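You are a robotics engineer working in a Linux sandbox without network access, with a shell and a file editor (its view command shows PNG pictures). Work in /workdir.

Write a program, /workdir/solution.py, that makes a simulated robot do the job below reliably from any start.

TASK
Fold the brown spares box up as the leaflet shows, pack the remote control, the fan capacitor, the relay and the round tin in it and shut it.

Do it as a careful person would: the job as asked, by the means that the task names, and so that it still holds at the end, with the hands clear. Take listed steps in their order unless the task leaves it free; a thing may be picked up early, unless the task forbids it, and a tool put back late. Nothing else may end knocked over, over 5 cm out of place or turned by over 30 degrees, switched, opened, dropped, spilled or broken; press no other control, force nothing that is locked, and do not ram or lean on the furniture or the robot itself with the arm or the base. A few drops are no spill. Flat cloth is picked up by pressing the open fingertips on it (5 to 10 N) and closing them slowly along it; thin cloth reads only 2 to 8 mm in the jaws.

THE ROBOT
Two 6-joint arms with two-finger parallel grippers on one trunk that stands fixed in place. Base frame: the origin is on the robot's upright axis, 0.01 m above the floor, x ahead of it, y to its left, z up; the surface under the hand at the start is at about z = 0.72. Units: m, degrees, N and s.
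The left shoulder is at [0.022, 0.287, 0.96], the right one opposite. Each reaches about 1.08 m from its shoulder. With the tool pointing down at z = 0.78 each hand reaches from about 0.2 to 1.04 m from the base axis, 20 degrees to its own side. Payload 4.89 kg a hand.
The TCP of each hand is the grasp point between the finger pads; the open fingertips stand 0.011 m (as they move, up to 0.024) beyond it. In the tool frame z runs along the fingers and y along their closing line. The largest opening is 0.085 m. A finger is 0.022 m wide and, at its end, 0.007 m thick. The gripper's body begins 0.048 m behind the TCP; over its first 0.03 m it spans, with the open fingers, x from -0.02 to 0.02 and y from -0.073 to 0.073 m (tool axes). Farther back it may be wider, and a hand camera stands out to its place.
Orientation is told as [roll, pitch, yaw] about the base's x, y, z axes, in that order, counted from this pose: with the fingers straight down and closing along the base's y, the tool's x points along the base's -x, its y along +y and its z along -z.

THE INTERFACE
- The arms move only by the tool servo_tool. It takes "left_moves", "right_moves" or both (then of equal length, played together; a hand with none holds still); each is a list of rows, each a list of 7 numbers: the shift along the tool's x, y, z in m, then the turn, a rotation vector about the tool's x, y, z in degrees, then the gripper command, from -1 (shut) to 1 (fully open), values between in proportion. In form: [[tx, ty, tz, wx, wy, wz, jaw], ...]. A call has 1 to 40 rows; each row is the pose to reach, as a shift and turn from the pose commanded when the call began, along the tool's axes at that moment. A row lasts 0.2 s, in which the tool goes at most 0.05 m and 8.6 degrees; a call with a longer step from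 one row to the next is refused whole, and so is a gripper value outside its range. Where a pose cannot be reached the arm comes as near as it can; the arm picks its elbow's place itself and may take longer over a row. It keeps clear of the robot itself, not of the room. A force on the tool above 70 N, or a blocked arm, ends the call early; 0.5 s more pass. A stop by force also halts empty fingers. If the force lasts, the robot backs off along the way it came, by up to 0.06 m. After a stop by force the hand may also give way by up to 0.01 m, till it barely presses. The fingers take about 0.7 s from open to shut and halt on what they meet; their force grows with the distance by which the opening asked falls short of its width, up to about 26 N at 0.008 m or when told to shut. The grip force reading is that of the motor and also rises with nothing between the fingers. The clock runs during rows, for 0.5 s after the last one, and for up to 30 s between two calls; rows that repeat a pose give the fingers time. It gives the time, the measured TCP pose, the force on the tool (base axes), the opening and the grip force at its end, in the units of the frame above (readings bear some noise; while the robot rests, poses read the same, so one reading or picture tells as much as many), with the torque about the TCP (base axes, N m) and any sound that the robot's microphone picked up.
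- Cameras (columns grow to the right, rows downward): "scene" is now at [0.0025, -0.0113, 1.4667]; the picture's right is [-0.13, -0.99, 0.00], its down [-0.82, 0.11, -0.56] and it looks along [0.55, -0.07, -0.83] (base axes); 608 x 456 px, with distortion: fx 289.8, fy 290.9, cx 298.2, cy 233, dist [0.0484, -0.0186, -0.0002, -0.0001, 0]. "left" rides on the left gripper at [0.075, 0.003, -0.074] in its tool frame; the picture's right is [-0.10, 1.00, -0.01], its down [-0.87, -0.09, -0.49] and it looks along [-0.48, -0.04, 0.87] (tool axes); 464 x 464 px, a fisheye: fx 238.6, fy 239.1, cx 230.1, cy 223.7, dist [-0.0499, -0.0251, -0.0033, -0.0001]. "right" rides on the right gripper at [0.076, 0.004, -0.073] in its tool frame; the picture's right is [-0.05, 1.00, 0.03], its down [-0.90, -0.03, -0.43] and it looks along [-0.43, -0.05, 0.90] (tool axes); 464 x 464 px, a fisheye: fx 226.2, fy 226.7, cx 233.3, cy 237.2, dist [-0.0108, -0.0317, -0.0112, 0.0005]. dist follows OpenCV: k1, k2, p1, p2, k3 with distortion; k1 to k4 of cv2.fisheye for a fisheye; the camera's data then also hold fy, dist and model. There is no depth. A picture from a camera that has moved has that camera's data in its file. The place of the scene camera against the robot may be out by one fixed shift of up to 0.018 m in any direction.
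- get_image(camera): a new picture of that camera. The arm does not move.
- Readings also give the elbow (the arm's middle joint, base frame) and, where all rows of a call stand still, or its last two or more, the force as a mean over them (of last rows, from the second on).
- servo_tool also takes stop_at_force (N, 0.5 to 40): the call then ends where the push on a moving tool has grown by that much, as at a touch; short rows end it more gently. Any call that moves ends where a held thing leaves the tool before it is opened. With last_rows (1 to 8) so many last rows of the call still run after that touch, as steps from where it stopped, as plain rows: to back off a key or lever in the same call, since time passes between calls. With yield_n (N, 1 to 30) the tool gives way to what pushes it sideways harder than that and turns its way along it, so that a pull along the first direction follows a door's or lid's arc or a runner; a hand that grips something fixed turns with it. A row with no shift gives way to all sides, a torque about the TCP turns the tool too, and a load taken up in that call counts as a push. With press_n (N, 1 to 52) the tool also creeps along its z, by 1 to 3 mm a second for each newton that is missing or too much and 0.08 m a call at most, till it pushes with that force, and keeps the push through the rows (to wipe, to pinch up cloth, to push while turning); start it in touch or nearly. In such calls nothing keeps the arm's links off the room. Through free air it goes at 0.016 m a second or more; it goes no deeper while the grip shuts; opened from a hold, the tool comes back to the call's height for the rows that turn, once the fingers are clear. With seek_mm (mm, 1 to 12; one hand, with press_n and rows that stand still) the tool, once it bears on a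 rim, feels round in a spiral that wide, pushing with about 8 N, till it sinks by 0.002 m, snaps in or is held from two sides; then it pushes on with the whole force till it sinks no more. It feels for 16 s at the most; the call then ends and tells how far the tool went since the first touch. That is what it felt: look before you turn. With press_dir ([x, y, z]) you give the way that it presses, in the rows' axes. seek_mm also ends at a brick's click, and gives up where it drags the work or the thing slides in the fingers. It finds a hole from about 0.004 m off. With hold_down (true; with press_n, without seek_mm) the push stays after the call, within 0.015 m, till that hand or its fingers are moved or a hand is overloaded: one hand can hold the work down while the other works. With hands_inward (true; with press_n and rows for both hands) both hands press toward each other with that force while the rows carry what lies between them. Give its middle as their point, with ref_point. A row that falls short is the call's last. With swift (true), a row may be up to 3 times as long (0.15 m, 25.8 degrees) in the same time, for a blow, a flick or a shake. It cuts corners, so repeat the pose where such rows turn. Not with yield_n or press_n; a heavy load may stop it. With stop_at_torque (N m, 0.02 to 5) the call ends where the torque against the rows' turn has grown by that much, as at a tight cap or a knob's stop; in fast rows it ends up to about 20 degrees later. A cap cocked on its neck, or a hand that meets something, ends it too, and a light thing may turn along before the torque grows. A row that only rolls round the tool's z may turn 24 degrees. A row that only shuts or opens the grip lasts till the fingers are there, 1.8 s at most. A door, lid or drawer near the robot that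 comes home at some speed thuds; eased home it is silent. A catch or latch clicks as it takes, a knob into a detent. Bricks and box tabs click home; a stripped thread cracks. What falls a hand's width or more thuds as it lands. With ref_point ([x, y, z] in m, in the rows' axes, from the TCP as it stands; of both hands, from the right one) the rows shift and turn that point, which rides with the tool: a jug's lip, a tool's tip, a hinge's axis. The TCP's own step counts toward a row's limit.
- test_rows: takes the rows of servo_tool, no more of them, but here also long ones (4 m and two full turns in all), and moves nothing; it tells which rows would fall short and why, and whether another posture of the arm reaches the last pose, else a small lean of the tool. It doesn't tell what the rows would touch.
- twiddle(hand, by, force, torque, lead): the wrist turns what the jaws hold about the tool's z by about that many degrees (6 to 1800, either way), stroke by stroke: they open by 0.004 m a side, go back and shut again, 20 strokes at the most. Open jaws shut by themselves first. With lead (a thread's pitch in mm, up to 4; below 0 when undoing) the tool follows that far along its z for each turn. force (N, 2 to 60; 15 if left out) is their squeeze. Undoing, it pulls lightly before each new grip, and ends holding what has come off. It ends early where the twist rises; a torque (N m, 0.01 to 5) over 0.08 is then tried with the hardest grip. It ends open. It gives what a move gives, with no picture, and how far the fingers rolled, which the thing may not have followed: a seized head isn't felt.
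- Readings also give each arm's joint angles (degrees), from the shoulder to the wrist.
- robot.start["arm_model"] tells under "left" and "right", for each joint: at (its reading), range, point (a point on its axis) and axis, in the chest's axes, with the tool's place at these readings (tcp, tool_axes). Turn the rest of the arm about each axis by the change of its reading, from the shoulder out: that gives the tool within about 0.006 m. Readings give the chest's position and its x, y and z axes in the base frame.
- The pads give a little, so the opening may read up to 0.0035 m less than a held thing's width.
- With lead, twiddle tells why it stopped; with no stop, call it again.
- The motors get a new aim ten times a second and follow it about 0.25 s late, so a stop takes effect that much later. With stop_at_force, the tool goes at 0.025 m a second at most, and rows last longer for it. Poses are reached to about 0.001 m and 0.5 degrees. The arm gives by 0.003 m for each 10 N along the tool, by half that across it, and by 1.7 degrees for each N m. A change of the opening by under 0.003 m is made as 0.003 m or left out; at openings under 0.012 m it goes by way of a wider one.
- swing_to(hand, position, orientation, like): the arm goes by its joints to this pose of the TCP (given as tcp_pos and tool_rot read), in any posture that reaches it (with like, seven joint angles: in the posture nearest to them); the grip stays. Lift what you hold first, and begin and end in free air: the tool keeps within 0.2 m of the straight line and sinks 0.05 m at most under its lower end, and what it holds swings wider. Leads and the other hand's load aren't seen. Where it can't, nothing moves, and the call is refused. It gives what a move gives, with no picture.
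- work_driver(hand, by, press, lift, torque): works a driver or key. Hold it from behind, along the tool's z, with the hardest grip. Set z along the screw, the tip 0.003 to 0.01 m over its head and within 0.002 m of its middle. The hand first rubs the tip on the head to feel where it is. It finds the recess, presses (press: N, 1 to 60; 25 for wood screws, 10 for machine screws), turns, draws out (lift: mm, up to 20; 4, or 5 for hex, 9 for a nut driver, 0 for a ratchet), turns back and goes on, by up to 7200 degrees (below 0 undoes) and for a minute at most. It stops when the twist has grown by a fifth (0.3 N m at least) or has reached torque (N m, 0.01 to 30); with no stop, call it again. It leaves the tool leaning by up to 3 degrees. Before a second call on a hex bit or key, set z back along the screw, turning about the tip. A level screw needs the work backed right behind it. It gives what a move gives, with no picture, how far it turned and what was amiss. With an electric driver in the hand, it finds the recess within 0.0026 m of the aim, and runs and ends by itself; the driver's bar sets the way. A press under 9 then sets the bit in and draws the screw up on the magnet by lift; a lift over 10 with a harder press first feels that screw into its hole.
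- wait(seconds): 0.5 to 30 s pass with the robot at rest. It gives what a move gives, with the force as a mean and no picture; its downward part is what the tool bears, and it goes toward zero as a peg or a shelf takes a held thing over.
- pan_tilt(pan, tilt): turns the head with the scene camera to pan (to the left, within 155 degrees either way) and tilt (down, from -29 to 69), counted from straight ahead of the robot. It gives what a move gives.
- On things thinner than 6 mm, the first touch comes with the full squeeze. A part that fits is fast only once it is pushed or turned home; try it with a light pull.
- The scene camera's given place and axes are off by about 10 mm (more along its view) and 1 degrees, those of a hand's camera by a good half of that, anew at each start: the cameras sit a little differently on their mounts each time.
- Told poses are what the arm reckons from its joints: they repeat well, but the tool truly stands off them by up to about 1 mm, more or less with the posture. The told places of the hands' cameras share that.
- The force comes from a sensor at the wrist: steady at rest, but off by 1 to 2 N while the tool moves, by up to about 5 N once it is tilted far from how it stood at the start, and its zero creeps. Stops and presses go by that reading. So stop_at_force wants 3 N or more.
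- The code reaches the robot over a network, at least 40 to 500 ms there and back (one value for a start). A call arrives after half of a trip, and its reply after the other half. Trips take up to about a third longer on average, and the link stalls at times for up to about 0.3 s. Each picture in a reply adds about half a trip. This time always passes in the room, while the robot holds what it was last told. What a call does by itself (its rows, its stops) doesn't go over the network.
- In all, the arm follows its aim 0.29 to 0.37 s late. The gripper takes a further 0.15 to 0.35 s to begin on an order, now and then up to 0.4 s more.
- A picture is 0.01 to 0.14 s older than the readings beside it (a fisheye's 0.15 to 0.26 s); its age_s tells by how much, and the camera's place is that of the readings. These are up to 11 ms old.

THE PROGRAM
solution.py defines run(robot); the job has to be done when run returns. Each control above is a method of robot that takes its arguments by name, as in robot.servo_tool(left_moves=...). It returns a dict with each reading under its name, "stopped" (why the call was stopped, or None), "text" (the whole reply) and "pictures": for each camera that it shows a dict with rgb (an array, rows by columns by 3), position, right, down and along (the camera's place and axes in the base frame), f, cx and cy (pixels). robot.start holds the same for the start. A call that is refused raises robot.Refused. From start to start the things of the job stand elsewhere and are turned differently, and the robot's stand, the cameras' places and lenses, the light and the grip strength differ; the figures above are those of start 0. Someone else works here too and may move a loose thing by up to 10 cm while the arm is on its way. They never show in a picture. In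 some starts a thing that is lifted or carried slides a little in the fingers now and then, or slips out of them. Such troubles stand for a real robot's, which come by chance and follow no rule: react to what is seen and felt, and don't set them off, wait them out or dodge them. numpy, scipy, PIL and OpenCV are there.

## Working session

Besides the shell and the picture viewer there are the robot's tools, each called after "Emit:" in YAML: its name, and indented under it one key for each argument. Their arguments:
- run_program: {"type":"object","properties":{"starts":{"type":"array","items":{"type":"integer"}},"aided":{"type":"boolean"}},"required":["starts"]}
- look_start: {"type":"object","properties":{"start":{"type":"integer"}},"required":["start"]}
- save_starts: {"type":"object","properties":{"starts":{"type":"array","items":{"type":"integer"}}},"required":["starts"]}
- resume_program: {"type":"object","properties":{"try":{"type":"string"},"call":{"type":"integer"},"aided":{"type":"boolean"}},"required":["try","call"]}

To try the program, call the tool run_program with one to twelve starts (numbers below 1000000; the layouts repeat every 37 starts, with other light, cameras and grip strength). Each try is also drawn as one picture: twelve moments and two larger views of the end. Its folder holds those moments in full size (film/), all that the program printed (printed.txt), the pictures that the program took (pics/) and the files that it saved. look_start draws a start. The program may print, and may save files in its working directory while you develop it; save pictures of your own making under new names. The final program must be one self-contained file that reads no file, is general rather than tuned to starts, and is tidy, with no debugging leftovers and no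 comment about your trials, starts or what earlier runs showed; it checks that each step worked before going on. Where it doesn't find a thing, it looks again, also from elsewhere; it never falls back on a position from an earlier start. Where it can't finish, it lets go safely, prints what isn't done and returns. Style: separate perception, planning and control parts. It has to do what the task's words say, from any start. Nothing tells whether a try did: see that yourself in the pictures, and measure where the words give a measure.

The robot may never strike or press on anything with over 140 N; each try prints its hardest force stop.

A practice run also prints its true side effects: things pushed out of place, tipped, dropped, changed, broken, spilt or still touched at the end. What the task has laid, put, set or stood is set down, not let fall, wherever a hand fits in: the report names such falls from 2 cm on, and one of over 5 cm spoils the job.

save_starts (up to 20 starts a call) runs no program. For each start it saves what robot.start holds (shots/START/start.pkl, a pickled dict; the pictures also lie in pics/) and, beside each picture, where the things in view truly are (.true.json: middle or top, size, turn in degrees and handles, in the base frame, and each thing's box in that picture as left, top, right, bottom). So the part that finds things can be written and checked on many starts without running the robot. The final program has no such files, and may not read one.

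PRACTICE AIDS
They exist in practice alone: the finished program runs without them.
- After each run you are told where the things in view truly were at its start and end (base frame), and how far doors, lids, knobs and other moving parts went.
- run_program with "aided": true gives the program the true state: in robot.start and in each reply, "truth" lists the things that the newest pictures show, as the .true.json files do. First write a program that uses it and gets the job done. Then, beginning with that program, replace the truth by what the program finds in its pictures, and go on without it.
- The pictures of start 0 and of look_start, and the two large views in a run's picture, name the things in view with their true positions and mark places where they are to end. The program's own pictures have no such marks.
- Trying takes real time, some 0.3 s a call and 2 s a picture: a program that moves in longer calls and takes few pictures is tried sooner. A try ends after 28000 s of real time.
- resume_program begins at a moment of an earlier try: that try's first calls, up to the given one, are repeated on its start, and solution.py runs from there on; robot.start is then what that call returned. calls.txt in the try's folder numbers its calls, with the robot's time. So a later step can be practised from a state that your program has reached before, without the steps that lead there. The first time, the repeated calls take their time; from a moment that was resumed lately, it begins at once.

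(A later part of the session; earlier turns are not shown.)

```bash
cd /workdir && cat src/1_perception.py && cat it0.py it1.py it2.py
```

```text
# ======================================================================================
# Perception
# ======================================================================================

TABLE_GUESS = 725.0
CARD_WARMTH = 0.3


def unclipped(rgb):
    """A picture with the red put back that overexposed card has lost."""
    red, green, blue = np.moveaxis(rgb, -1, 0)
    clipped = np.clip((red / max(np.percentile(red, 99), 205) - 0.96) / 0.025, 0, 1)
    return np.dstack([red + clipped * np.maximum(1.17 * green - red, 0), green, blue]).astype(np.float32)


class View:
    """A picture and its camera; mount is a correction (shift, turn) in the camera's own axes."""

    def __init__(self, picture, robot_balls, mount=np.zeros(6)):
        self.picture, self.mount = picture, mount
        self.told = Frame(np.array(picture["position"]) * 1000,
                          np.column_stack([unit(np.array(picture[k])) for k in ("right", "down", "along")]))
        self.rgb = unclipped(cv2.GaussianBlur(np.asarray(picture["rgb"], np.float32), (0, 0), 0.7)) + 4
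        self.focal = np.array([picture["f"], picture.get("fy", picture["f"])])
        self.centre = np.array([picture["cx"], picture["cy"]])
        self.dist = np.array(picture.get("dist", np.zeros(5)), float)
        self.fisheye = picture.get("model") == "fisheye"
        self.warmth = np.log((self.rgb[..., 0] + 8) / (self.rgb[..., 2] + 8))
        self.clear = self.clear_pixels(robot_balls)

    @property
    def camera(self):
        return self.told(Frame(self.mount[:3], turn(self.mount[3:], 1)))

    def project(self, points):
        x, y, z = np.moveaxis(self.camera.inverse()(points), -1, 0)
        k, off_axis = self.dist, np.hypot(x, y) + 1e-9
        if self.fisheye:
            angle = np.arctan2(off_axis, z)
            radius = np.where(angle < 1.15, angle * np.polyval([*k[::-1], 1], angle ** 2), 9)
        else:
            slope = off_axis / np.maximum(z, 1)
            radius = np.where(slope < 1.5, slope * np.polyval([k[4], k[1], k[0], 1], slope ** 2), 9)
        return self.centre + self.focal * np.stack([x, y], -1) * (radius / off_axis)[..., None]

    def rays(self, pixels):
        lens = cv2.fisheye if self.fisheye else cv2
        flat = lens.undistortPoints(((pixels - self.centre) / self.focal)[:, None], np.eye(3), self.dist)[:, 0]
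        return unit(np.c_[flat, np.ones(len(flat))]) @ self.camera.R.T

    def clear_pixels(self, robot_balls):
        """One where the picture shows the room, zero at its rim and where the robot is in the way."""
        height, width = self.warmth.shape
        pixels = grid((1.5, width), (1.5, height), 0, 4)[..., :2]
        in_lens = np.linalg.norm((pixels - self.centre) / self.focal, axis=-1) < (0.96 if self.fisheye else 2)
        clear = np.zeros(in_lens.shape, np.float32)
        clear[in_lens] = ~hidden(self.camera.o, self.rays(pixels[in_lens]), robot_balls)
        return cv2.resize(np.pad(clear[1:-1, 1:-1], 1), (width, height))

    def shows(self, pixels):
        return sample(self.clear, pixels.reshape(len(pixels), -1, 2)).reshape(pixels.shape[:-1]) > 0.9

    def values(self, image, points):
        """An image's values at a two-dimensional array of points, and where the picture shows them."""
        pixels = self.project(points)
        return sample(image, pixels), self.shows(pixels)


def sample(image, pixels):
    """An image's values at a two-dimensional array of pixels."""
    return cv2.remap(image, pixels.astype(np.float32), None, cv2.INTER_LINEAR)


def grid(x_range, y_range, z, cell):
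    x, y = np.meshgrid(np.arange(*x_range, cell), np.arange(*y_range, cell))
    return np.stack([x, y, np.full(x.shape, z)], -1).astype(float)


def find_blank(view, table):
    """The best match of the flat blank anywhere on the table, with a score of up to one."""
    cell, half = 6.0, 60
    points = grid((-250, 1500), (-1100, 1400), table + CARD, cell)
    warmth, seen = view.values(cv2.medianBlur(view.warmth, 3), points)
    bright = seen & (view.values(view.rgb[..., 1], points)[0] > 70)
    if bright.sum() < 500:
        return 0.0, None
    card_level = np.sort(warmth[bright])[-min(900, bright.sum() // 4)]
    brown = np.clip((warmth - card_level) / CARD_WARMTH * 4 + 2, -1, 1)
    evidence = np.where(seen, np.where(bright, brown, -1), 0).astype(np.float32)
    best = (0.0, None)
    for yaw in range(-180, 180, 5):
        shape = np.zeros((2 * half + 1,) * 2, np.uint8)
        for panel in PANELS.values():
            cv2.fillConvexPoly(shape, np.int32(np.round(panel.outline @ turn(Z, yaw)[:2, :2].T / cell + half)), 1)
        rim = cv2.dilate(shape, np.ones((9, 9))) - shape
        scores = cv2.matchTemplate(evidence, np.float32(shape / shape.sum() - rim / rim.sum()) / 2, cv2.TM_CCORR)
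        _, score, _, (column, row) = cv2.minMaxLoc(scores)
        if score > best[0]:
            x, y, _ = points[row + half, column + half]
            best = (score, Box(x=x, y=y, z=table, yaw=yaw))
    return best


class Contour:
    """The points of the box model that make an edge in a view."""

    def __init__(self, box, view):
        self.view, self.edges = view, np.arange(len(EDGE_POINTS))
        eye, middles = view.camera.o, box.rim()
        edge_seen, top_seen = (((box.rim(way) - middles) * (eye - middles)).sum(1) > 0 for way in (EDGE_OUTWARD, Z))
        self.corners = np.outer(np.where(edge_seen == top_seen, -CARD / 2, CARD / 2), Z)
        self.pixels, along, within = (view.project(box.rim(offsets)) for offsets in (
            self.corners, self.corners + np.cross(EDGE_OUTWARD, Z), -EDGE_OUTWARD * CARD / 2))
        self.normals = unit(along - self.pixels)[:, ::-1] * (1, -1)
        self.normals *= np.sign((self.normals * (self.pixels - within)).sum(1))[:, None]
        beyond = [box.depth(eye, view.rays(self.pixels + self.normals * out)) for out in (1, 4)]
        self.against_room = np.isinf(np.minimum(*beyond))
        self.keep((beyond[0] > np.linalg.norm(middles - eye, axis=1) + 8) & view.shows(self.pixels))

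    def keep(self, chosen):
        for name in ("edges", "corners", "pixels", "normals", "against_room"):
            setattr(self, name, getattr(self, name)[chosen])

    def profiles(self, image, offsets):
        return sample(image, self.pixels[:, None] + self.normals[:, None] * offsets[:, None])

    def snap(self, reach):
        """Moves the outer contour to where card gives way to something else, within reach pixels."""
        self.keep(self.against_room)
        self.count = len(self.pixels)
        if not self.count:
            return self
        offsets = np.arange(-reach - 3, reach + 3.1, 0.5)
        warmth, rgb = self.profiles(self.view.warmth, offsets), self.profiles(self.view.rgb, offsets)
        neutral = np.median(warmth[:, -3:])
        brown = rgb[..., 0] - np.exp(neutral) * rgb[..., 2]
        drop = np.maximum(brown[:, 5:-7] - brown[:, 7:-5], 0)
        inside, outside = (warmth[:, :-12] - neutral) / CARD_WARMTH, (warmth[:, 12:] - neutral) / CARD_WARMTH
        likely = drop * (inside > 0.25) * (outside < 0.65) * (inside - outside > 0.25)
        offsets = offsets[6:-6]
        peak = offsets[(likely / (1 + (offsets / reach) ** 2)).argmax(1)]
        weights = drop ** 2 * (abs(offsets - peak[:, None]) < 1.6) + 1e-9
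        self.pixels = self.pixels + self.normals * (weights @ offsets / weights.sum(1))[:, None]
        self.keep(likely.max(1) > 2)
        return self

    def errors(self, box):
        return ((self.view.project(box.rim(self.corners, self.edges)) - self.pixels) * self.normals).sum(1)


def fit(box, views, spreads, mounts=(), reaches=(12, 6, 3, 3)):
    """Fits the box's outer contour to pictures.

    spreads names the values that may change, each with its likely error; mounts are camera
    corrections to fit in place. Gives the box and the share of the contour that each view confirms.
    """
    names = list(spreads)
    prior = np.array([box[name] for name in names] + [0.0] * 6 * len(mounts))
    scale = np.array(list(spreads.values()) + [6, 6, 6, 0.7, 0.7, 0.7] * len(mounts), float)
    values = np.concatenate([prior[:len(names)], *mounts])

    def unpack(values):
        for mount, fitted in zip(mounts, values[len(names):].reshape(-1, 6)):
            mount[:] = fitted
        return box.changed(**dict(zip(names, values)))

    def residuals(values, tolerance):
        fitted = unpack(values)
        errors = np.concatenate([contour.errors(fitted) for contour in contours])
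        tempered = np.sign(errors) * tolerance * np.sqrt(np.log1p((errors / tolerance) ** 2))
        return np.r_[tempered, (values - prior) / scale]

    for reach in reaches:
        contours = [Contour(unpack(values), view).snap(reach) for view in views]
        values = least_squares(residuals, values, x_scale=scale, args=[reach / 4], max_nfev=12).x
    fitted = unpack(values)
    return fitted, [(abs(contour.errors(fitted)) < 1.2).sum() / max(contour.count, 25) for contour in contours]


def search_box(box, view):
    """The place near the believed one where the box's outer contour suits a picture best."""
    contour = Contour(box, view)
    contour.keep(contour.against_room)
    if len(contour.pixels) < 10:
        return box
    distances = np.linalg.norm(box.rim()[contour.edges] - view.camera.o, axis=1)[:, None]
    inner, outer = (box.frame.inverse()(view.camera.o + distances * view.rays(contour.pixels + contour.normals * out))
                    for out in (-7, 7))
    middles = box.frame(grid((-120, 121), (-120, 121), 0, 8).reshape(-1, 1, 3))
    matches = []
    for yaw in box["yaw"] + np.arange(-32, 33, 4):
        (card, seen), (room, also_seen) = (view.values(view.warmth, middles + points @ turn(Z, yaw).T)
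                                           for points in (inner, outer))
        scores = (np.clip(card - room, -CARD_WARMTH / 2, CARD_WARMTH / 2) * seen * also_seen).sum(1)
        matches.append((scores.max(), yaw, *middles[scores.argmax(), 0, :2]))
    _, yaw, x, y = max(matches)
    return box.changed(x=x, y=y, yaw=yaw)


def crease_angle(box, view, name):
    """The angle of a crease at which the panels beyond it cover the card in a picture and end at sharp edges."""
    angles, edges = np.arange(-15.0, 120.0, 1.5), edges_beyond(name)
    boxes = [box.changed(**{name: angle}) for angle in angles]
    sweep = np.array([folded.rim(edges=edges) for folded in boxes])
    travel = np.linalg.norm(sweep[-1] - sweep[0], axis=1)
    outermost = np.argsort(-travel)[:np.sum(travel > 0.55 * travel.max())]
    outermost = outermost[::1 + len(outermost) // 25]
    pixels = view.project(sweep[:, outermost]).reshape(-1, 2)
    pixels = pixels[view.shows(pixels)]
    if not len(pixels):
        return 0.0
    rays, brown = view.rays(pixels), brownness(box, view, pixels)
    shades = np.log(view.rgb.mean(2) + 15)

    def score(folded):
        contour = Contour(folded, view)
        contour.keep(np.isin(contour.edges, edges[outermost]))
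        covered = brown @ np.isfinite(folded.depth(view.camera.o, rays))
        if not len(contour.pixels):
            return covered
        slopes = abs(np.diff(contour.profiles(shades, np.arange(-1.5, 5, 3))))
        return covered + 4 * np.clip((slopes[:, 0] - slopes[:, 1]) / 0.15, 0, 1).sum()

    return max(boxes, key=score)[name]


def brownness(box, view, pixels):
    """From -1 where pixels have the colour of the room round the box to 1 where they have the card's."""
    contour = Contour(box, view)
    room = np.median(contour.profiles(view.warmth, np.array([6.0]))[contour.against_room])
    warmth, red = (sample(image, pixels[None])[0] for image in (view.warmth, view.rgb[..., 0]))
    return np.clip((warmth - room) / CARD_WARMTH * 4 - 2, -1, 1) * np.clip(red / 25 - 1, 0, 1)


def locate(box, view, loose, unknown):
    """The box as a picture shows it, or None. Loose creases may be a little off, unknown ones anywhere."""
    place = dict(x=6, y=6, yaw=2)
    for search in (False, True):
        found, _ = fit(search_box(box, view) if search else box, [view], place, reaches=(12, 6))
        for name in unknown:
            found = found.changed(**{name: crease_angle(found, view, name)})
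        found, (share,) = fit(found, [view], {**place, **dict.fromkeys(loose, 1.5)}, reaches=(6, 3, 3))
        if share > 0.6:
            return found
    return None


LEAFLET_SIZE, LEAFLET_LEAN = np.array([110.0, 428.0, 304.0]), 29.0
DRAWINGS = np.array([(0, y, z) for z, row in ((228, range(-164, 165, 82)), (138, range(-164, 165, 82)),
                                              (49, (-123, 41, 164))) for y in row])


def find_leaflet(views, box):
    """The block that holds the leaflet, a white sheet with rows of drawings that leans back on its stand."""
    corners = np.array(list(itertools.product([0], (-40, 40), (-30, 30))))[:, None]
    along, edge = (np.arange(8) - 3.5) / 8, np.full(8, 0.5)
    rim = np.c_[np.zeros(32), np.r_[along, along, edge, -edge], np.r_[edge, -edge, along, along]]
    lighter, darker = (np.vstack([*(DRAWINGS + share * corners), rim * (LEAFLET_SIZE + beyond) + Z * LEAFLET_SIZE / 2])
                       for share, beyond in ((1, -20), (0.35, 20)))

    def scores(feet, R):
        total = 0.0
        for view in views:
            (light, seen), (dark, also_seen) = (view.values(view.rgb[..., 2], feet + points @ R.T)
                                                for points in (lighter, darker))
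            total = total + (np.clip(np.log((light + 8) / (dark + 8)), -0.1, 0.3) * seen * also_seen).sum(1)
        return total

    foot, yaw = box.frame((250, 0, 0)), box["yaw"]
    for cell, span, yaw_span in ((15, 300, 70), (4, 20, 6)):
        feet = foot + grid((-span, span + 1), (-span, span + 1), 0, cell).reshape(-1, 1, 3)
        feet = feet[box.frame.inverse()(feet[:, 0])[:, 0] > HALF_WIDTH]
        yaws = yaw + np.arange(-yaw_span, yaw_span + 1, cell / 3)
        table = np.array([scores(feet, turn(Z, yaw) @ turn(Y, LEAFLET_LEAN)) for yaw in yaws])
        yaw, foot = yaws[table.max(1).argmax()], feet[table.max(0).argmax(), 0]
    R = turn(Z, yaw) @ turn(Y, LEAFLET_LEAN)
    return Block(Frame(foot + R @ (LEAFLET_SIZE * (0.5, 0, 0.5)), R), LEAFLET_SIZE)


TRAY_HEIGHT, TRAY_FLOOR = 12.0, 4.0


def find_tray(views, box):
    """The block of the blue tray, or None."""
    cell = 3.0
    points = box.frame(grid((-600, 600), (-800, 300), TRAY_HEIGHT * 0.75, cell))
    votes = 0.0
    for view in views:
        warmth, seen = view.values(view.warmth, points)
        lit = seen & (view.values(view.rgb[..., 2], points)[0] > 50)
        if lit.any():
            votes = votes + seen * np.where(lit & (warmth < np.median(warmth[lit]) - 0.2), 1.2, -1.0)
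    blue = cv2.morphologyEx(np.uint8(votes > 0), cv2.MORPH_OPEN, np.ones((2, 2)))
    blue = cv2.morphologyEx(blue, cv2.MORPH_CLOSE, np.ones((5, 5)))
    for shape in sorted(cv2.findContours(blue, cv2.RETR_EXTERNAL, cv2.CHAIN_APPROX_SIMPLE)[0],
                        key=cv2.contourArea, reverse=True):
        (column, row), sides, yaw = cv2.minAreaRect(shape)
        if 140 < min(sides) * cell and max(sides) * cell < 300:
            middle = points[round(row), round(column)] - Z * TRAY_HEIGHT / 4
            return Block(Frame(middle, turn(Z, box["yaw"] + yaw)), np.array([*np.multiply(sides, cell), TRAY_HEIGHT]))
    return None
from dev import *
def titem(T,n):
    t=T[n]; return Block(Frame(np.array(t['centre'])*1000,turn(Z,t['yaw'])),np.array(t['size'])*1000)
def sets(pat=('054*','059*','06*','07*')):
    S,C=[],[]
    for d in sorted(sum((glob.glob('runs/'+p) for p in pat),[])):
        if not os.path.exists(d+'/dev.pkl'): continue
        D=load(d); R=D['rec']
        for i,r in enumerate(R):
            if 'items' in r and r['T']: S.append((d[5:],i,R[i-r['count']+1:i+1]))
            if 'confirm' in r and r['T']: C.append((d[5:],i,r))
    return S,C
def wire(im,v,B,col,scale=1,rnd=False):
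    c=np.array([(-1,-1),(1,-1),(1,1),(-1,1)]) if not rnd else np.array([(cos(a),sin(a)) for a in range(0,360,20)])
    P=v.project(B.frame(np.c_[c,np.ones(len(c))]*B.size/2)); cv2.polylines(im,[np.int32(((P+.5)*scale-.5)*16)],True,col,1,cv2.LINE_AA,4)
if __name__=='__main__':
    S,C=sets(); print(len(S),len(C)); ims=[]
    for d,i,R in S[::4][:5]:
        tray=R[-1]['args'][0]; P=Frame(tray.frame.o*(1,1,0),tray.frame.R)(grid((-135,135),(-135,135),tray.frame.o[2]-6+24,1)); L=[]
        for r in R:
            v=mkview(r); im,seen=v.values(bgr(v),P); im[~seen]//=2; ims.append(im); L.append(np.where(seen[...,None],im,np.nan))
        ims+=[ims[0]*0]*(4-len(R)); ims.append(np.nan_to_num(np.nanmedian(L,0)).astype(np.uint8))
    montage(ims,5,1)
from it0 import *
import dev
from multiprocessing import Pool
S,C=sets()
def one(k):
    d,i,R=S[k]; T=R[-1]['T']; views=[mkview(r) for r in R]; fl=R[-1]['args'][0]
    if isinstance(fl,Block): fl=fl.frame.o-Z*2
    dev.GOOD_MATCH=-9; t0=time.time(); W=R[-1]['items']; F=find_items(views,W+[n for n in ITEMS if n not in W],fl); out={}
    for n,f in F.items():
        t=titem(T,n); out[n]=(n in W,np.r_[t.frame.inverse()(f.frame.o),(turn_between(t.frame.R,f.frame.R)[2]+90)%180-90 if not ITEMS[n].round else 0,(f.size-t.size)[:2]],dev.SCORES[n])
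    # runner-up away from the true item
    for n in W:
        p=Plan(views,fl+Z*ITEMS[n].size,SEARCH_REACH); t=titem(T,n); out[n]+=(p.match(ITEMS[n],(abs(t.frame.inverse()(p.points))>t.size/2+25).any(2))[1],)
    return d,i,out
with Pool(2) as p: Rr=p.map(one,range(len(S)),1)
for n in ITEMS:
    A=[(d,i,*o[n][1:]) for d,i,o in Rr if o[n][0]]; E=np.array([a[2] for a in A]); m=np.median(E,0)
    print(n,'median',m,'mad',np.median(abs(E-m),0)*1.5,'scores',np.sort([a[3] for a in A])[[0,1,2,len(A)//2]].round(2).tolist(),'false',np.sort([a[4] for a in A]+[o[n][2] for _,_,o in Rr if not o[n][0]])[-4:].round(2).tolist())
    for d,i,e,s,f in A:
        if (abs(e-m)>(1.8,2.5,9,4,3,9)).any(): print('   ',d,i,V(e),round(s,2))
from it0 import *
S,C=sets(); ims=[]; n='fan capacitor'
for d,i,R in S:
    if n not in R[-1]['items'] or (d,i) in (('059_start31',19),('060_start16',51),('059_start35',23)): continue
    T=R[-1]['T']; t=titem(T,n); P=t.frame(grid((-50,50),(-50,50),t.size[2]/2,.8))
    for r in R: v=mkview(r); ims.append(v.values(bgr(v),P)[0])
    ims+=[ims[0]*0]*(4-len(R))
    if len(ims)>=72: break
montage(ims,12,1)
```

```bash
cd /workdir && cat src/4_planner.py; cat spy.py; cat mock.py | head -120
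```

```text
# ======================================================================================
# Planning: where the box has to stand, which strokes fit, and the ways between them
# ======================================================================================

ARM_GAP, CARD_GAP, SAFE_HEIGHT, VIEW_DISTANCE = 5.0, 18.0, 80.0, 180.0
PARKING = {LEFT: (370,), RIGHT: (-370, -550, -730)}
DETOURS = [Z * rise for rise in (0, 60, 140, 230)] + [
    (aside * cos(way), aside * sin(way), rise)
    for aside in (50, 120, 220) for rise in (20, 90, 200) for way in range(0, 360, 45)]


def clears_card(box, stroke):
    """Whether only the pads meet the card at the end of each move."""
    for move in stroke:
        box = box.changed(**move.folds)
        pose = box.frame(move.poses[-1])
        if box.clearance(placed(hand_balls(max(round(pose.w), 4))[1], pose)) < -2:
            return False
    return True


def edge_shifts(box, eye, names):
    """The rays from an eye to the box's edges, and how visibly each edge shifts with each named value."""
    points = box.rim()
    rays, distances = unit(points - eye), np.linalg.norm(points - eye, axis=1)
    across = unit(np.cross(rays, box.rim(np.cross(EDGE_OUTWARD, Z)) - points))
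    across *= np.sign((across * (box.rim(EDGE_OUTWARD) - points)).sum(1))[:, None]
    beyond = np.min([box.depth(eye, unit(points + across * out - eye)) for out in (3, 8)], 0)
    contrast = np.where(np.isinf(beyond), 1, 0.4 * (beyond > distances + 8))
    shifts = [((box.changed(**{name: box[name] + 1}).rim() - points) * across).sum(1) for name in names]
    return rays, np.transpose(shifts * contrast * np.minimum(1, 250 / distances))


def remoteness(place, other):
    """About how far the corners of the base move between two places of the box."""
    return np.linalg.norm(place.frame.o - other.frame.o) + 1.2 * abs(place["yaw"] - other["yaw"])


def slide_path(box, place):
    """The boxes on the way from one place to another."""
    return [box.changed(**{key: box[key] + (place[key] - box[key]) * share for key in ("x", "y", "yaw")})
            for share in steps(0, 1, 0.125)]


def within_reach(hand, pose):
    """A pose, shifted toward or away from the shoulder as far as the arm needs."""
    for _ in range(6):
        arm = Arm(hand, pose)
        shift = max(0, 22 - arm.near_slack) - max(0, 12 - arm.far_slack)
        if abs(shift) < 1:
            break
        pose = pose.shifted(*arm.outward * shift)
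    return pose


def glide(hand, start, goal):
    """Poses toward a goal, in which the wrist's last joint turns evenly."""
    first_roll, last_roll = Arm(hand, start).roll, Arm(hand, goal).roll
    shift, tilt = goal.p - start.p, swing(start.R[:, 2], goal.R[:, 2])
    poses = []
    for share in steps(0, 1, 1 / max(np.linalg.norm(shift) / 15, abs(last_roll - first_roll) / 8,
                                     np.linalg.norm(tilt) / 6, 1)):
        pose = within_reach(hand, Pose(start.p + shift * share, turn(tilt, share) @ start.R, goal.w))
        excess = first_roll + (last_roll - first_roll) * share - Arm(hand, pose).roll
        poses.append(pose._replace(R=pose.R @ turn(Z, SIGN[hand] * excess)))
    return poses[:-1] + [goal]


class Planner:
    """Keeps arms and box within reach, clear of each other and clear of what else is on the table."""

    def __init__(self, home, leaflet, tray):
        self.home, self.table, self.tray = home, home["z"], tray
        unsurveyed = Block(home.frame(Frame(np.array([300.0, 650.0, 85.0]), np.eye(3))), np.array([600, 600, 170]))
        self.obstacles = [leaflet.grown(12), unsurveyed]
        self.loaded_tray = [tray.grown((4, 4, 16))] if tray else []
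        corners = np.array([(x, y, -1) for x in (-1, 1) for y in (-1, 1)]) / 2
        feet = [home.frame(corners * (2 * HALF_WIDTH, 2 * LID_START, 0)), home.frame([(0, LID_END, 0)]),
                *(block.frame(corners * block.size) for block in (leaflet, tray) if block)]
        self.known_table = cv2.convexHull(np.float32(np.vstack(feet)[:, :2]))
        self.parkings = {hand: [within_reach(hand, Pose(home.frame((-80, y, 290)), axes(), 0)) for y in PARKING[hand]]
                         for hand in HANDS}
        self.awkward = []

    def slack(self, arm, over_tray=False):
        """How far an arm is from the nearest of its limits and of the obstacles."""
        blocks = self.obstacles + ([] if over_tray else self.loaded_tray)
        return min(arm.far_slack - 8, arm.near_slack - 15, 170 - abs(arm.roll),
                   (arm.body[:, 2] - arm.body[:, 3]).min() - self.table - 2,
                   *(block.clearance(arm.balls) for block in blocks))

    def swept(self, hand, stroke, place):
        """Balls round all that an arm sweeps in a stroke, or None where it can't make the stroke."""
        balls = []
        for pose in (pose for move in stroke for pose in move.poses[:-1:4] + move.poses[-1:]):
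            arm = Arm(hand, place.frame(pose))
            if self.slack(arm) < 0:
                return None
            balls.append(arm.body)
        return np.vstack(balls)

    def clears_parked(self, hand, balls):
        """Whether the other hand can park clear of an arm's balls."""
        return any(gap(balls, Arm(OTHER[hand], pose).body) > ARM_GAP for pose in self.parkings[OTHER[hand]])

    def choose(self, place, options):
        """A stroke for each hand that has options, such that the arms keep apart; or None.

        The hand named first is the last to arrive.
        """
        @functools.cache
        def swept(hand, number):
            return self.swept(hand, options[hand][number], place)

        def possible(hand):
            return ((stroke, swept(hand, number)) for number, stroke in enumerate(options.get(hand, ()))
                    if swept(hand, number) is not None)

        def gets_in(stroke, other_stroke):
            entry, other_pose = place.frame(stroke[0].poses[0]), place.frame(other_stroke[0].poses[-1])
            return self.route(hand, self.parking(hand, [other_pose]), entry, place, Arm(OTHER[hand], other_pose))

        hand = next(iter(options))
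        for stroke, balls in possible(hand):
            if OTHER[hand] not in options and self.clears_parked(hand, balls):
                return {hand: stroke}
            for other_stroke, other_balls in possible(OTHER[hand]):
                if gap(balls, other_balls) > ARM_GAP and gets_in(stroke, other_stroke):
                    return {hand: stroke, OTHER[hand]: other_stroke}
        return None

    def box_clearance(self, box):
        rim = np.insert(box.rim(), 3, 0, 1)
        return np.array([block.clearance(rim) for block in self.obstacles + self.loaded_tray])

    def places(self, box):
        """Where the box stands, then the places near its first one that it can slide to; none that proved awkward."""
        yaws = self.home["yaw"] + np.arange(-45, 76, 15) if grips(box) else [box["yaw"]]
        middles = self.home.frame(grid((-120, 121), (-180, 101), 0, 20)).reshape(-1, 3)
        places = [box.changed(x=x, y=y, yaw=yaw) for x, y, _ in middles for yaw in yaws
                  if cv2.pointPolygonTest(self.known_table, (x, y), True) > 55]
        least = np.minimum(self.box_clearance(box) - 1, 0)
        for place in [box, *sorted(places, key=lambda place: remoteness(place, box) + remoteness(place, self.home) / 2)]:
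            if (all(remoteness(place, other) > 10 for other in self.awkward)
                    and all((self.box_clearance(passed) >= least).all() for passed in slide_path(box, place)[::-3])):
                yield place

    def stage(self, box, ways):
        """The nearest place for the box at which one of some ways to do a step fits, and the strokes of its phases.

        A way is a list of phases; a phase gives each hand the strokes that it may choose from.
        """
        ways = [[{hand: [stroke for stroke in strokes if clears_card(box, stroke)] for hand, strokes in phase.items()}
                 for phase in way] for way in ways]
        for place in self.places(box):
            for way in ways:
                chosen = list(itertools.takewhile(bool, (self.choose(place, phase) for phase in way)))
                if len(chosen) == len(way):
                    return place, chosen
        raise Failed("the hands can't get at the box")

    def carrying_hold(self, hand, holds, box, place):
        """The first of some holds that a hand can keep while the box slides to a place, or None."""
        path = [box, *slide_path(box, place)]
        for hold in holds:
            rolls = [Arm(hand, passed.frame(hold[-1].poses[-1])).roll for passed in path]
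            sweeps = (self.swept(hand, hold, passed) for passed in path)
            if (np.ptp(rolls) < 180 and clears_card(box, hold[:1])
                    and all(balls is not None and self.clears_parked(hand, balls) for balls in sweeps)):
                return hold
        return None

    def free_looks(self, hand, eye, target, box, other_arm):
        """The poses, with their arms, in which a hand has room to look from an eye at a target."""
        for pose in looking(eye, target):
            arm = Arm(hand, pose)
            if self.slack(arm) > 0 and min(box.clearance(arm.balls), gap(arm.balls, other_arm.balls)) > 15:
                yield pose, arm

    def viewpoint(self, hand, eye, target, roll, box, other_arm):
        """A pose that looks at a target from as near an eye as the arm allows, its wrist nearest to a roll."""
        outward = unit((eye - SHOULDER[hand]) * (1, 1, 0))
        for shift in (0, -30, 30, -60, 60, -100, 100, -150, 150):
            looks = list(self.free_looks(hand, eye + outward * shift, target, box, other_arm))
            if looks:
                return min(looks, key=lambda look: abs(look[1].roll - roll))[0]
        return None

    def best_viewpoints(self, hand, now, box, creases, other_arm):
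        """Poses that show the box's place and some creases, the most telling first and all well apart."""
        rim, roll, ranked = box.rim(), Arm(hand, now).roll, []
        target = np.mean([rim.mean(0)] + [rim[edges_beyond(name)].mean(0) for name in creases], 0)
        height = max(rim[:, 2].max() - self.table, WALL) + VIEW_DISTANCE
        for eye in box.frame(grid((-210, 131), (-280, 281), height, 80)).reshape(-1, 3):
            rays, shifts = edge_shifts(box, eye, ("x", "y", "yaw", *creases))
            for pose, arm in self.free_looks(hand, eye, target, box, other_arm):
                balls = np.vstack([arm.balls, other_arm.balls])
                seen = (rays @ pose.R @ CAMERA_AXIS > cos(48)) & ~hidden(eye, rays, balls)
                variance = np.trace(np.linalg.inv(shifts[seen].T @ shifts[seen] + 0.01 * np.eye(shifts.shape[1])))
                effort = np.linalg.norm(pose.p - now.p) + 3 * abs(arm.roll - roll)
                ranked.append((np.log(variance) + effort / 2500, eye, pose))
        while ranked:
            _, eye, pose = min(ranked, key=lambda option: option[0])
            ranked = [option for option in ranked if np.linalg.norm(option[1] - eye) > 100]
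            yield pose

    def transfer(self, box, options):
        """The nearest place for the box at which a hand can make one of some grasps; that hand and the grasp."""
        def reaches(hand, pose):
            arms = [Arm(hand, pose.shifted(z=rise)) for rise in (0, SAFE_HEIGHT)]
            return all(self.slack(arm, True) > 0 and self.clears_parked(hand, arm.body) for arm in arms)

        options = [(hand, pick, put) for hand in (RIGHT, LEFT) for _, pick, put in options if reaches(hand, pick)]
        for place in self.places(box):
            fitting = [(abs(Arm(hand, pick).roll - Arm(hand, place.frame(put)).roll) + 400 * (hand == LEFT), hand, pick, put)
                       for hand, pick, put in options if reaches(hand, place.frame(put))]
            if fitting:
                return place, *min(fitting, key=lambda option: option[0])[1:]
        raise Failed("no hand reaches both the item and the box")

    def parking(self, hand, other_poses):
        """A pose high up on a hand's own side of the work, well clear of some poses of the other hand."""
        def room(pose):
            return min([gap(Arm(hand, pose).body, Arm(OTHER[hand], other).body) for other in other_poses] + [120])

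        return max(self.parkings[hand], key=room)

    def route(self, hand, start, goal, box, other_arm):
        """A free way up from a start and across to a goal, or to above a low one; or None."""
        def has_room(arm, margin=0.0):
            return min(self.slack(arm, True), gap(arm.balls, other_arm.balls) - margin) > -4

        def free(pose):
            margin = min([CARD_GAP] + [np.linalg.norm(pose.p - end.p) / 5 for end in (start, goal)])
            arm = Arm(hand, pose)
            return has_room(arm, margin) and box.clearance(arm.balls) > margin - 2

        def ways_out(end):
            rises = steps(0, max(0, self.table + SAFE_HEIGHT - end.tip[2]), 10)
            lift = (within_reach(hand, end.shifted(z=rise)) for rise in rises)
            *_, top = end, *itertools.takewhile(lambda pose: has_room(Arm(hand, pose)), lift)
            for detour in DETOURS:
                poses = glide(hand, top, within_reach(hand, top.shifted(*detour)))
                if all(map(free, poses)):
                    yield [top] + poses

        for out, back in zip(ways_out(start), ways_out(goal)):
            across = glide(hand, out[-1], back[-1])
            if all(map(free, across)):
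                return out + across + back[::-1]
        return None


# ---------------- development wrapper ----------------
import base64, builtins, pickle, sys, time, traceback, types
np.set_printoptions(precision=1, suppress=True, linewidth=200)
_m = sys.modules['sol'] = types.ModuleType('sol')
for _n, _c in list(globals().items()):
    if isinstance(_c, type) and _c.__module__ == Box.__module__ and _c is not Box: _c.__module__ = 'sol'; setattr(_m, _n, _c)
Box.__module__ = 'sol'; _m.Box = Box
SH = dict(zip(list(PANELS)[1:], 'LS RS LFE RFE FW WT IW LBE RBE BW LID LW RW FL'.split()))
TN = {n: 'brown spares box ' + {'left_wing': 'left lid wing', 'right_wing': 'right lid wing', 'flap': 'lid flap'}.get(n, n.replace('_', ' ')) for n in SH}
def log(*a): open('log.txt', 'a').write(' '.join(map(str, a)) + '\n')
def print(*a): log('PRINT', *a); builtins.print(*a)
def V(v): return '(' + ' '.join(f'{x:.1f}' for x in v) + ')'
class Spy:
    def __init__(s, robot, n):
        s.r, s.n, s.Refused, s.start, s.T, s.shown, s.box, s.job, s.views = robot, n, robot.Refused, robot.start, {}, {}, None, None, []
        if 'left_tcp_pos' not in s.start: s.start = robot.wait(seconds=.5); s.n += 1
        s.truth(s.start)
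    def truth(s, r):
        t = r.get('truth')
        if not t: return
        T = {x['name']: x for x in (t.get('things', t) if isinstance(t, dict) else t)}; s.T.update(T)
        A, B = [], []
        if 'brown spares box' in T: b = T['brown spares box']; A.append((0, 0)); B.append(b['centre'][:2])
        for n in ('back_wall', 'left_side', 'right_side', 'front_wall'):
            if TN[n] in T: A.append(PANELS[n].crease); B.append(T[TN[n]]['pivot'][:2])
        if len(A) > 3:
            A = np.array(A, float); B = np.array(B) * 1000; a = A - A.mean(0); c = B - B.mean(0); b = s.T.get('brown spares box')
            yaw = np.degrees(np.arctan2((a[:, 0] * c[:, 1] - a[:, 1] * c[:, 0]).sum(), (a * c).sum())); o = B.mean(0) - turn(Z, yaw)[:2, :2] @ A.mean(0)
            s.box = Box(x=o[0], y=o[1], yaw=yaw, z=s.box['z'] if s.box else (sum(b['foot_top_z']) + b['centre'][2]) / 3 * 1000 - 1.5)
        if s.box: s.box = s.box.changed(**{n: s.T[TN[n]]['now'] for n in SH if TN[n] in s.T})
    def __getattr__(s, name):
        def call(**kw):
            s.n += 1; r = getattr(s.r, name)(**kw); s.truth(r)
            b = s.box or s.job.box
            if name in ('servo_tool', 'wait') and b:
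                out = f"  {s.n} "
                for h in HANDS:
                    F = b.frame.R.T @ r[h + '_ft_force']
                    if h + '_moves' in kw:
                        R = Rotation.from_euler('xyz', r[h + '_tool_rot'], degrees=True).as_matrix() @ DOWN; w = r[h + '_grip_width'] * 1000
                        out += f"{h[0].upper()}{V(b.frame.inverse()(Pose(np.array(r[h + '_tcp_pos']) * 1000, R, np.clip(w, 0, 85)).tip))}" + (f'w{w:.1f}' if w > 1.5 else '') + (f'F{V(F)} ' if abs(F).max() > 2.5 else ' ')
                    elif abs(F - s.shown.get(h, 0)).max() > 5: out += f'F{h[0]}{V(F)} '
                    else: continue
                    s.shown[h] = F
                out += ''.join(f'{k}={kw[k]} ' for k in ('press_n', 'stop_at_force', 'seconds') if k in kw)
                if s.box:
                    for n in SH:
                        if abs(b[n] - s.shown.get(n, 0)) > 1.5: out += f'{SH[n]}={b[n]:.0f} '; s.shown[n] = b[n]
                    p = s.shown.setdefault('box', b); d = np.r_[p.frame.inverse()(b.frame.o)[:2], b['yaw'] - p['yaw']]
                    if abs(d * (1, 1, 2)).max() > 1.5: out += f'moved{V(d)} '; s.shown['box'] = b
                    if s.T['brown spares box']['tilt'] > 1: out += f"tilt{s.T['brown spares box']['tilt']} "
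                    for n in ('remote control', 'fan capacitor', 'relay', 'round tin', 'blue picking tray'):
                        if n in s.T:
                            c = np.array(s.T[n]['centre']) * 1000
                            if abs(c - s.shown.setdefault(n, c)).max() > 1.5: out += f"{n.split()[-1]}{V(b.frame.inverse()(c))}{s.T[n]['yaw'] - b['yaw']:.0f}/{s.T[n]['tilt']} "; s.shown[n] = c
                ex = [l for l in r['text'].split('\n') if not l.startswith(('left_', 'right_', 'chest', 'head', 'clock', 'left joints', 'right joints', 'stops so far'))]
                if out.split()[1:] != ['seconds=0.5'] or ex: log(out + ('!! ' + ' / '.join(ex) if ex else ''))
            return r
        return call
def err(spy, box):
    if not spy.box: return ' '.join(f'{SH[n]}={box[n]:.0f}' for n in SH if box[n] > 2 and box[n] != 89.6)
    t = spy.box
    return f"err{V(np.r_[t.frame.inverse()(box.frame.o), box['yaw'] - t['yaw']])} " + ' '.join(f'{SH[n]}={box[n]:.0f}/{t[n]:.0f}' for n in SH if abs(box[n] - t[n]) > 2)
def run(robot):
    snap = SNAP and pickle.loads(base64.b64decode(SNAP)); t0 = time.time()
    spy = Spy(robot, snap['n'] if snap else 0); job = spy.job = Job(spy); ALL = LOW_HOLDS[LEFT] + LOW_HOLDS[RIGHT] + BACK_HOLDS + WALL_GRIPS; snaps = {}; rec = []
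    if snap:
        job.__dict__.update(snap['job']); job.holds = {h: ALL[i] for h, i in snap['holds'].items()}; job.hands.aim = snap['aim']; job.hands.mounts = snap['mounts']; job.hands.pressing = set(job.holds)
    def view(camera, view=job.hands.view):
        v = view(camera)
        rec.append(dict(camera=camera, picture={k: x for k, x in v.picture.items() if k != 'rgb'}, poses={h: job.hands.measured(h) for h in HANDS}, mount=v.mount, belief=job.box, true=spy.box, T=dict(spy.T), step=i, n=spy.n))
        return v
    job.hands.view = view
    def locate_(box, v, loose, unknown, locate=locate):
        f = locate(box, v, loose, unknown); rec[-1].update(loose=loose, unknown=unknown)
        log(f' LOOK{len(rec) - 1}', f and err(spy, f), *(f'{SH[n]}:{f[n]:.1f}' for n in unknown if f))
        if CHEAT and spy.box and (not f or remoteness(f, spy.box) > 3.5 or any(abs(f[n] - spy.box[n]) > 3 for n in (*loose, *unknown))):
            log('  CHEAT'); return box.changed(**{n: spy.box[n] for n in ('x', 'y', 'yaw', *loose, *unknown)})
        return f
    def true_item(n):
        t = spy.T[n]; return Block(Frame(np.array(t['centre']) * 1000, turn(Z, t['yaw'])), np.array(t['size']) * 1000 - Y * ITEMS[n].pins)
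    def item_err(n, f):
        if not f or n not in spy.T: return f'{n}:{f and V(f.frame.o)}'
        t = true_item(n); return f"{n}:{V(np.r_[t.frame.inverse()(f.frame.o), (turn_between(t.frame.R, f.frame.R)[2] + 90) % 180 - 90, (f.size - t.size)[:2]])}"
    def find_items_(views, names, *a, find_items=find_items):
        f = find_items(views, names, *a); rec[-1].update(items=names, count=len(views), args=a)
        log(f' ITEMS{len(rec) - 1}', *(item_err(n, f.get(n)) for n in names))
        return {n: true_item(n) for n in names} if CHEAT > 1 else f
    def confirm_item_(v, n, item, confirm_item=confirm_item):
        f = confirm_item(v, n, item); rec[-1].update(confirm=(n, item)); log(f' CONFIRM{len(rec) - 1}', item_err(n, f))
        return f if CHEAT < 2 else np.linalg.norm(true_item(n).frame.o - item.frame.o) < 4 and item
    globals().update(locate=locate_, find_items=find_items_, confirm_item=confirm_item_)
    try:
        for i, (label, step) in enumerate(job.steps()):
            if snap and i < snap['i']: continue
            snaps[i] = pickle.dumps(dict(i=i, n=spy.n, job={k: v for k, v in job.__dict__.items() if k not in ('hands', 'holds')}, aim=job.hands.aim, mounts=job.hands.mounts,
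                                         holds={h: k for h, x in job.holds.items() for k, y in enumerate(ALL) if x is y}))
            if i > LAST: break
            if 'experiment' in globals() and i >= EXP_AT: experiment(job, spy); break
            log(f"STEP {i} {label} call={spy.n} t={job.hands.reading['clock']:.0f}/{time.time() - t0:.0f}")
            ok = attempt(job, label, step)
            log(' END', ok, job.box and err(spy, job.box))
            if not ok: break
        else: log(f"ALL DONE t={job.hands.reading['clock']:.0f}/{time.time() - t0:.0f}")
    except Exception: log('CRASH', traceback.format_exc())
    pickle.dump(dict(snaps=snaps, rec=rec), open('dev.pkl', 'wb'))
"""Kinematic dry run of the whole job on a layout."""
from dev import *
import dev,builtins
SC=pickle.load(open('scenes.pkl','rb'))
class Mock:
    class Refused(Exception): pass
    def __init__(s,n):
        r=start(n); s.P={h:rpose(r,h) for h in HANDS}; s.t=s.least=s.calls=0; s.worst={}; s.job=None; s.start=s.reply()
    def reply(s):
        r=dict(stopped=None,text='')
        for h,p in s.P.items(): r.update({h+'_tcp_pos':p.p/1000,h+'_tool_rot':Rotation.from_matrix(p.R@DOWN).as_euler('xyz',degrees=True),h+'_grip_width':p.w/1000,h+'_ft_force':[0,0,0]})
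        return r
    def note(s,k,v): s.worst[k]=min(s.worst.get(k,999),v)
    def servo_tool(s,left_moves=None,right_moves=None,**kw):
        M={h:m for h,m in zip(HANDS,(left_moves,right_moves)) if m}; P0=dict(s.P); n=len(list(M.values())[0]); assert 0<n<=40
        for i in range(n):
            for h,m in M.items():
                r=np.array(m[i]); q=Pose(P0[h].p+P0[h].R@r[:3]*1000,P0[h].R@turn(r[3:6],1),max(s.least,(r[6]+1)*42.5))
                assert np.linalg.norm(q.p-s.P[h].p)<50 and np.linalg.norm(turn_between(q.R,s.P[h].R))<8.6
                s.P[h]=q
            A={h:Arm(h,s.P[h]) for h in HANDS}; s.note('gap',gap(A[LEFT].balls,A[RIGHT].balls))
            for h in M:
                a=A[h]; s.note('far',a.far_slack); s.note('near',a.near_slack); s.note('roll',176-abs(a.roll))
                for k,b in zip(('leaf','bin'),s.job.planner.obstacles): s.note(k,b.clearance(a.balls)+6)
        if 'press_n' in kw:
            for h in M:
                if s.P[h].tip[2]-s.job.box['z']<30: s.P[h]=s.P[h].shifted(z=s.job.box['z']+3.5-Arm(h,s.P[h]).pads[:,2].min())
        s.t+=n*.2+.8; s.calls+=1; return s.reply()
    def wait(s,seconds): s.t+=seconds; return s.reply()
def why(pl,box,hand,stroke):
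    W={}; b=box
    def note(k,v): W[k]=min(W.get(k,999),v)
    for i,mv in enumerate(stroke):
        b=b.changed(**mv.folds); p=b.frame(mv.poses[-1]); note(f'card{i}',b.clearance(placed(hand_balls(max(4,round(p.w)))[1],p))+2)
        for p in mv.poses:
            a=Arm(hand,box.frame(p)); note('far',a.far_slack-8); note('near',a.near_slack-15); note('roll',170-abs(a.roll)); note('tab',(a.body[:,2]-a.body[:,3]).min()-pl.table-2)
            for k,o in zip(('leaf','bin','tray'),pl.obstacles+pl.loaded_tray): note(k,o.clearance(a.balls))
    return ','.join(f'{k}{v:.0f}' for k,v in W.items() if v<0) or 'ok'
def explain(self,box,ways,stage=Planner.stage):
    ways=[[{h:list(S) for h,S in d.items()} for d in w] for w in ways]
    try: return stage(self,box,ways)
    except Failed:
        if os.environ.get('WHY'):
            for d in sum(ways,[]):
                for h,S in d.items(): print('  ',h,' | '.join(why(self,box,h,s) for s in S[:int(os.environ['WHY'])]))
        raise
Planner.stage=explain
def mock_items(n,job,m):
    T=truth(n)
    dev.find_items=lambda v,names,*a:{k:Block(Frame(np.array(T[k]['centre'])*1000,turn(Z,T[k]['yaw'])),np.array(T[k]['size'])*1000-Y*ITEMS[k].pins) for k in names}
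    dev.confirm_item=lambda v,k,item:item
    pu=job.pick_up
    def pick_up(h,k,p):
        m.ev.append(f'{h[0]}:{k.split()[-1][:3]}:{job.next_grasps()[1][0][0]:.0f}'); m.least=p.w-10
        try: return pu(h,k,p)
        finally: m.least=0
    job.pick_up=pick_up
def dry(n,verbose=False):
    m=Mock(n); job=m.job=Job(m); b=tbox(n); sc=SC[n%37]
    dev.find_leaflet=lambda *a:Block(Frame(*sc[0]),sc[1]); dev.find_tray=lambda *a:Block(Frame(*sc[2]),sc[3])
    dev.find_blank=lambda *a:(1,b); dev.fit=lambda box,views,*a,**k:(box,[1]*len(views)); dev.search_box=dev.locate=lambda box,*a:box
    class V: fisheye=True
    rng=np.random.default_rng(n+1000*int(os.environ.get('SEED',0)))
    if 'SEED' in os.environ:
        N=lambda s:np.r_[rng.normal(0,s,2),0]; sc=[(sc[0][0]+N(8),sc[0][1]),sc[1],(sc[2][0]+N(5),sc[2][1]),sc[3]]
        dev.locate=lambda box,v,loose,unknown:box.changed(x=box['x']+rng.normal(0,1.5),y=box['y']+rng.normal(0,1.5),yaw=box['yaw']+rng.normal(0,.6),**{k:box[k]+rng.uniform(-3,3) for k in unknown})
    job.hands.view=lambda *a:V
    ev=m.ev=[]; sl=job.slide; vf=job.view_from
    def slide(p,*a): q=b.frame.inverse()(p.frame.o); ev.append(f"slide({q[0]:.0f},{q[1]:.0f},{p['yaw']-b['yaw']:.0f})"); sl(p,*a)
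    def view_from(*a,**k):
        v=vf(*a,**k)
        if v is None: ev.append('noview')
        return v
    job.slide=slide; job.view_from=view_from; out=f'{n}:'; t0=time.time()
    if 'mock_items' in globals(): mock_items(n,job,m)
    for i,(label,step) in enumerate(job.steps()):
        m.worst={}; ev.clear(); fail=False; t=time.time()
        for k in range(3):
            try: step(); fail=False; job.planner.awkward.clear(); break
            except Failed as e: ev.append(('FAIL ' if k==2 else 'retry ')+str(e)[4:]); fail=True; job.recover(e)
        ev+=[f'{k}{v:.0f}' for k,v in m.worst.items() if v<-1]
        if time.time()-t>8: ev.append(f'{time.time()-t:.0f}s')
        if ev: out+=f" [{i} {' '.join(ev)}]"
        if fail: break
    print(out,f'T={m.t:.0f} calls={m.calls} cpu={time.time()-t0:.0f}',flush=True); return job
if __name__=='__main__':
    from multiprocessing import Pool
    L=list(map(int,sys.argv[1:])) or list(range(37))
    def f(n): dry(n)
    with Pool(2) as p: p.map(f,L,1)
```

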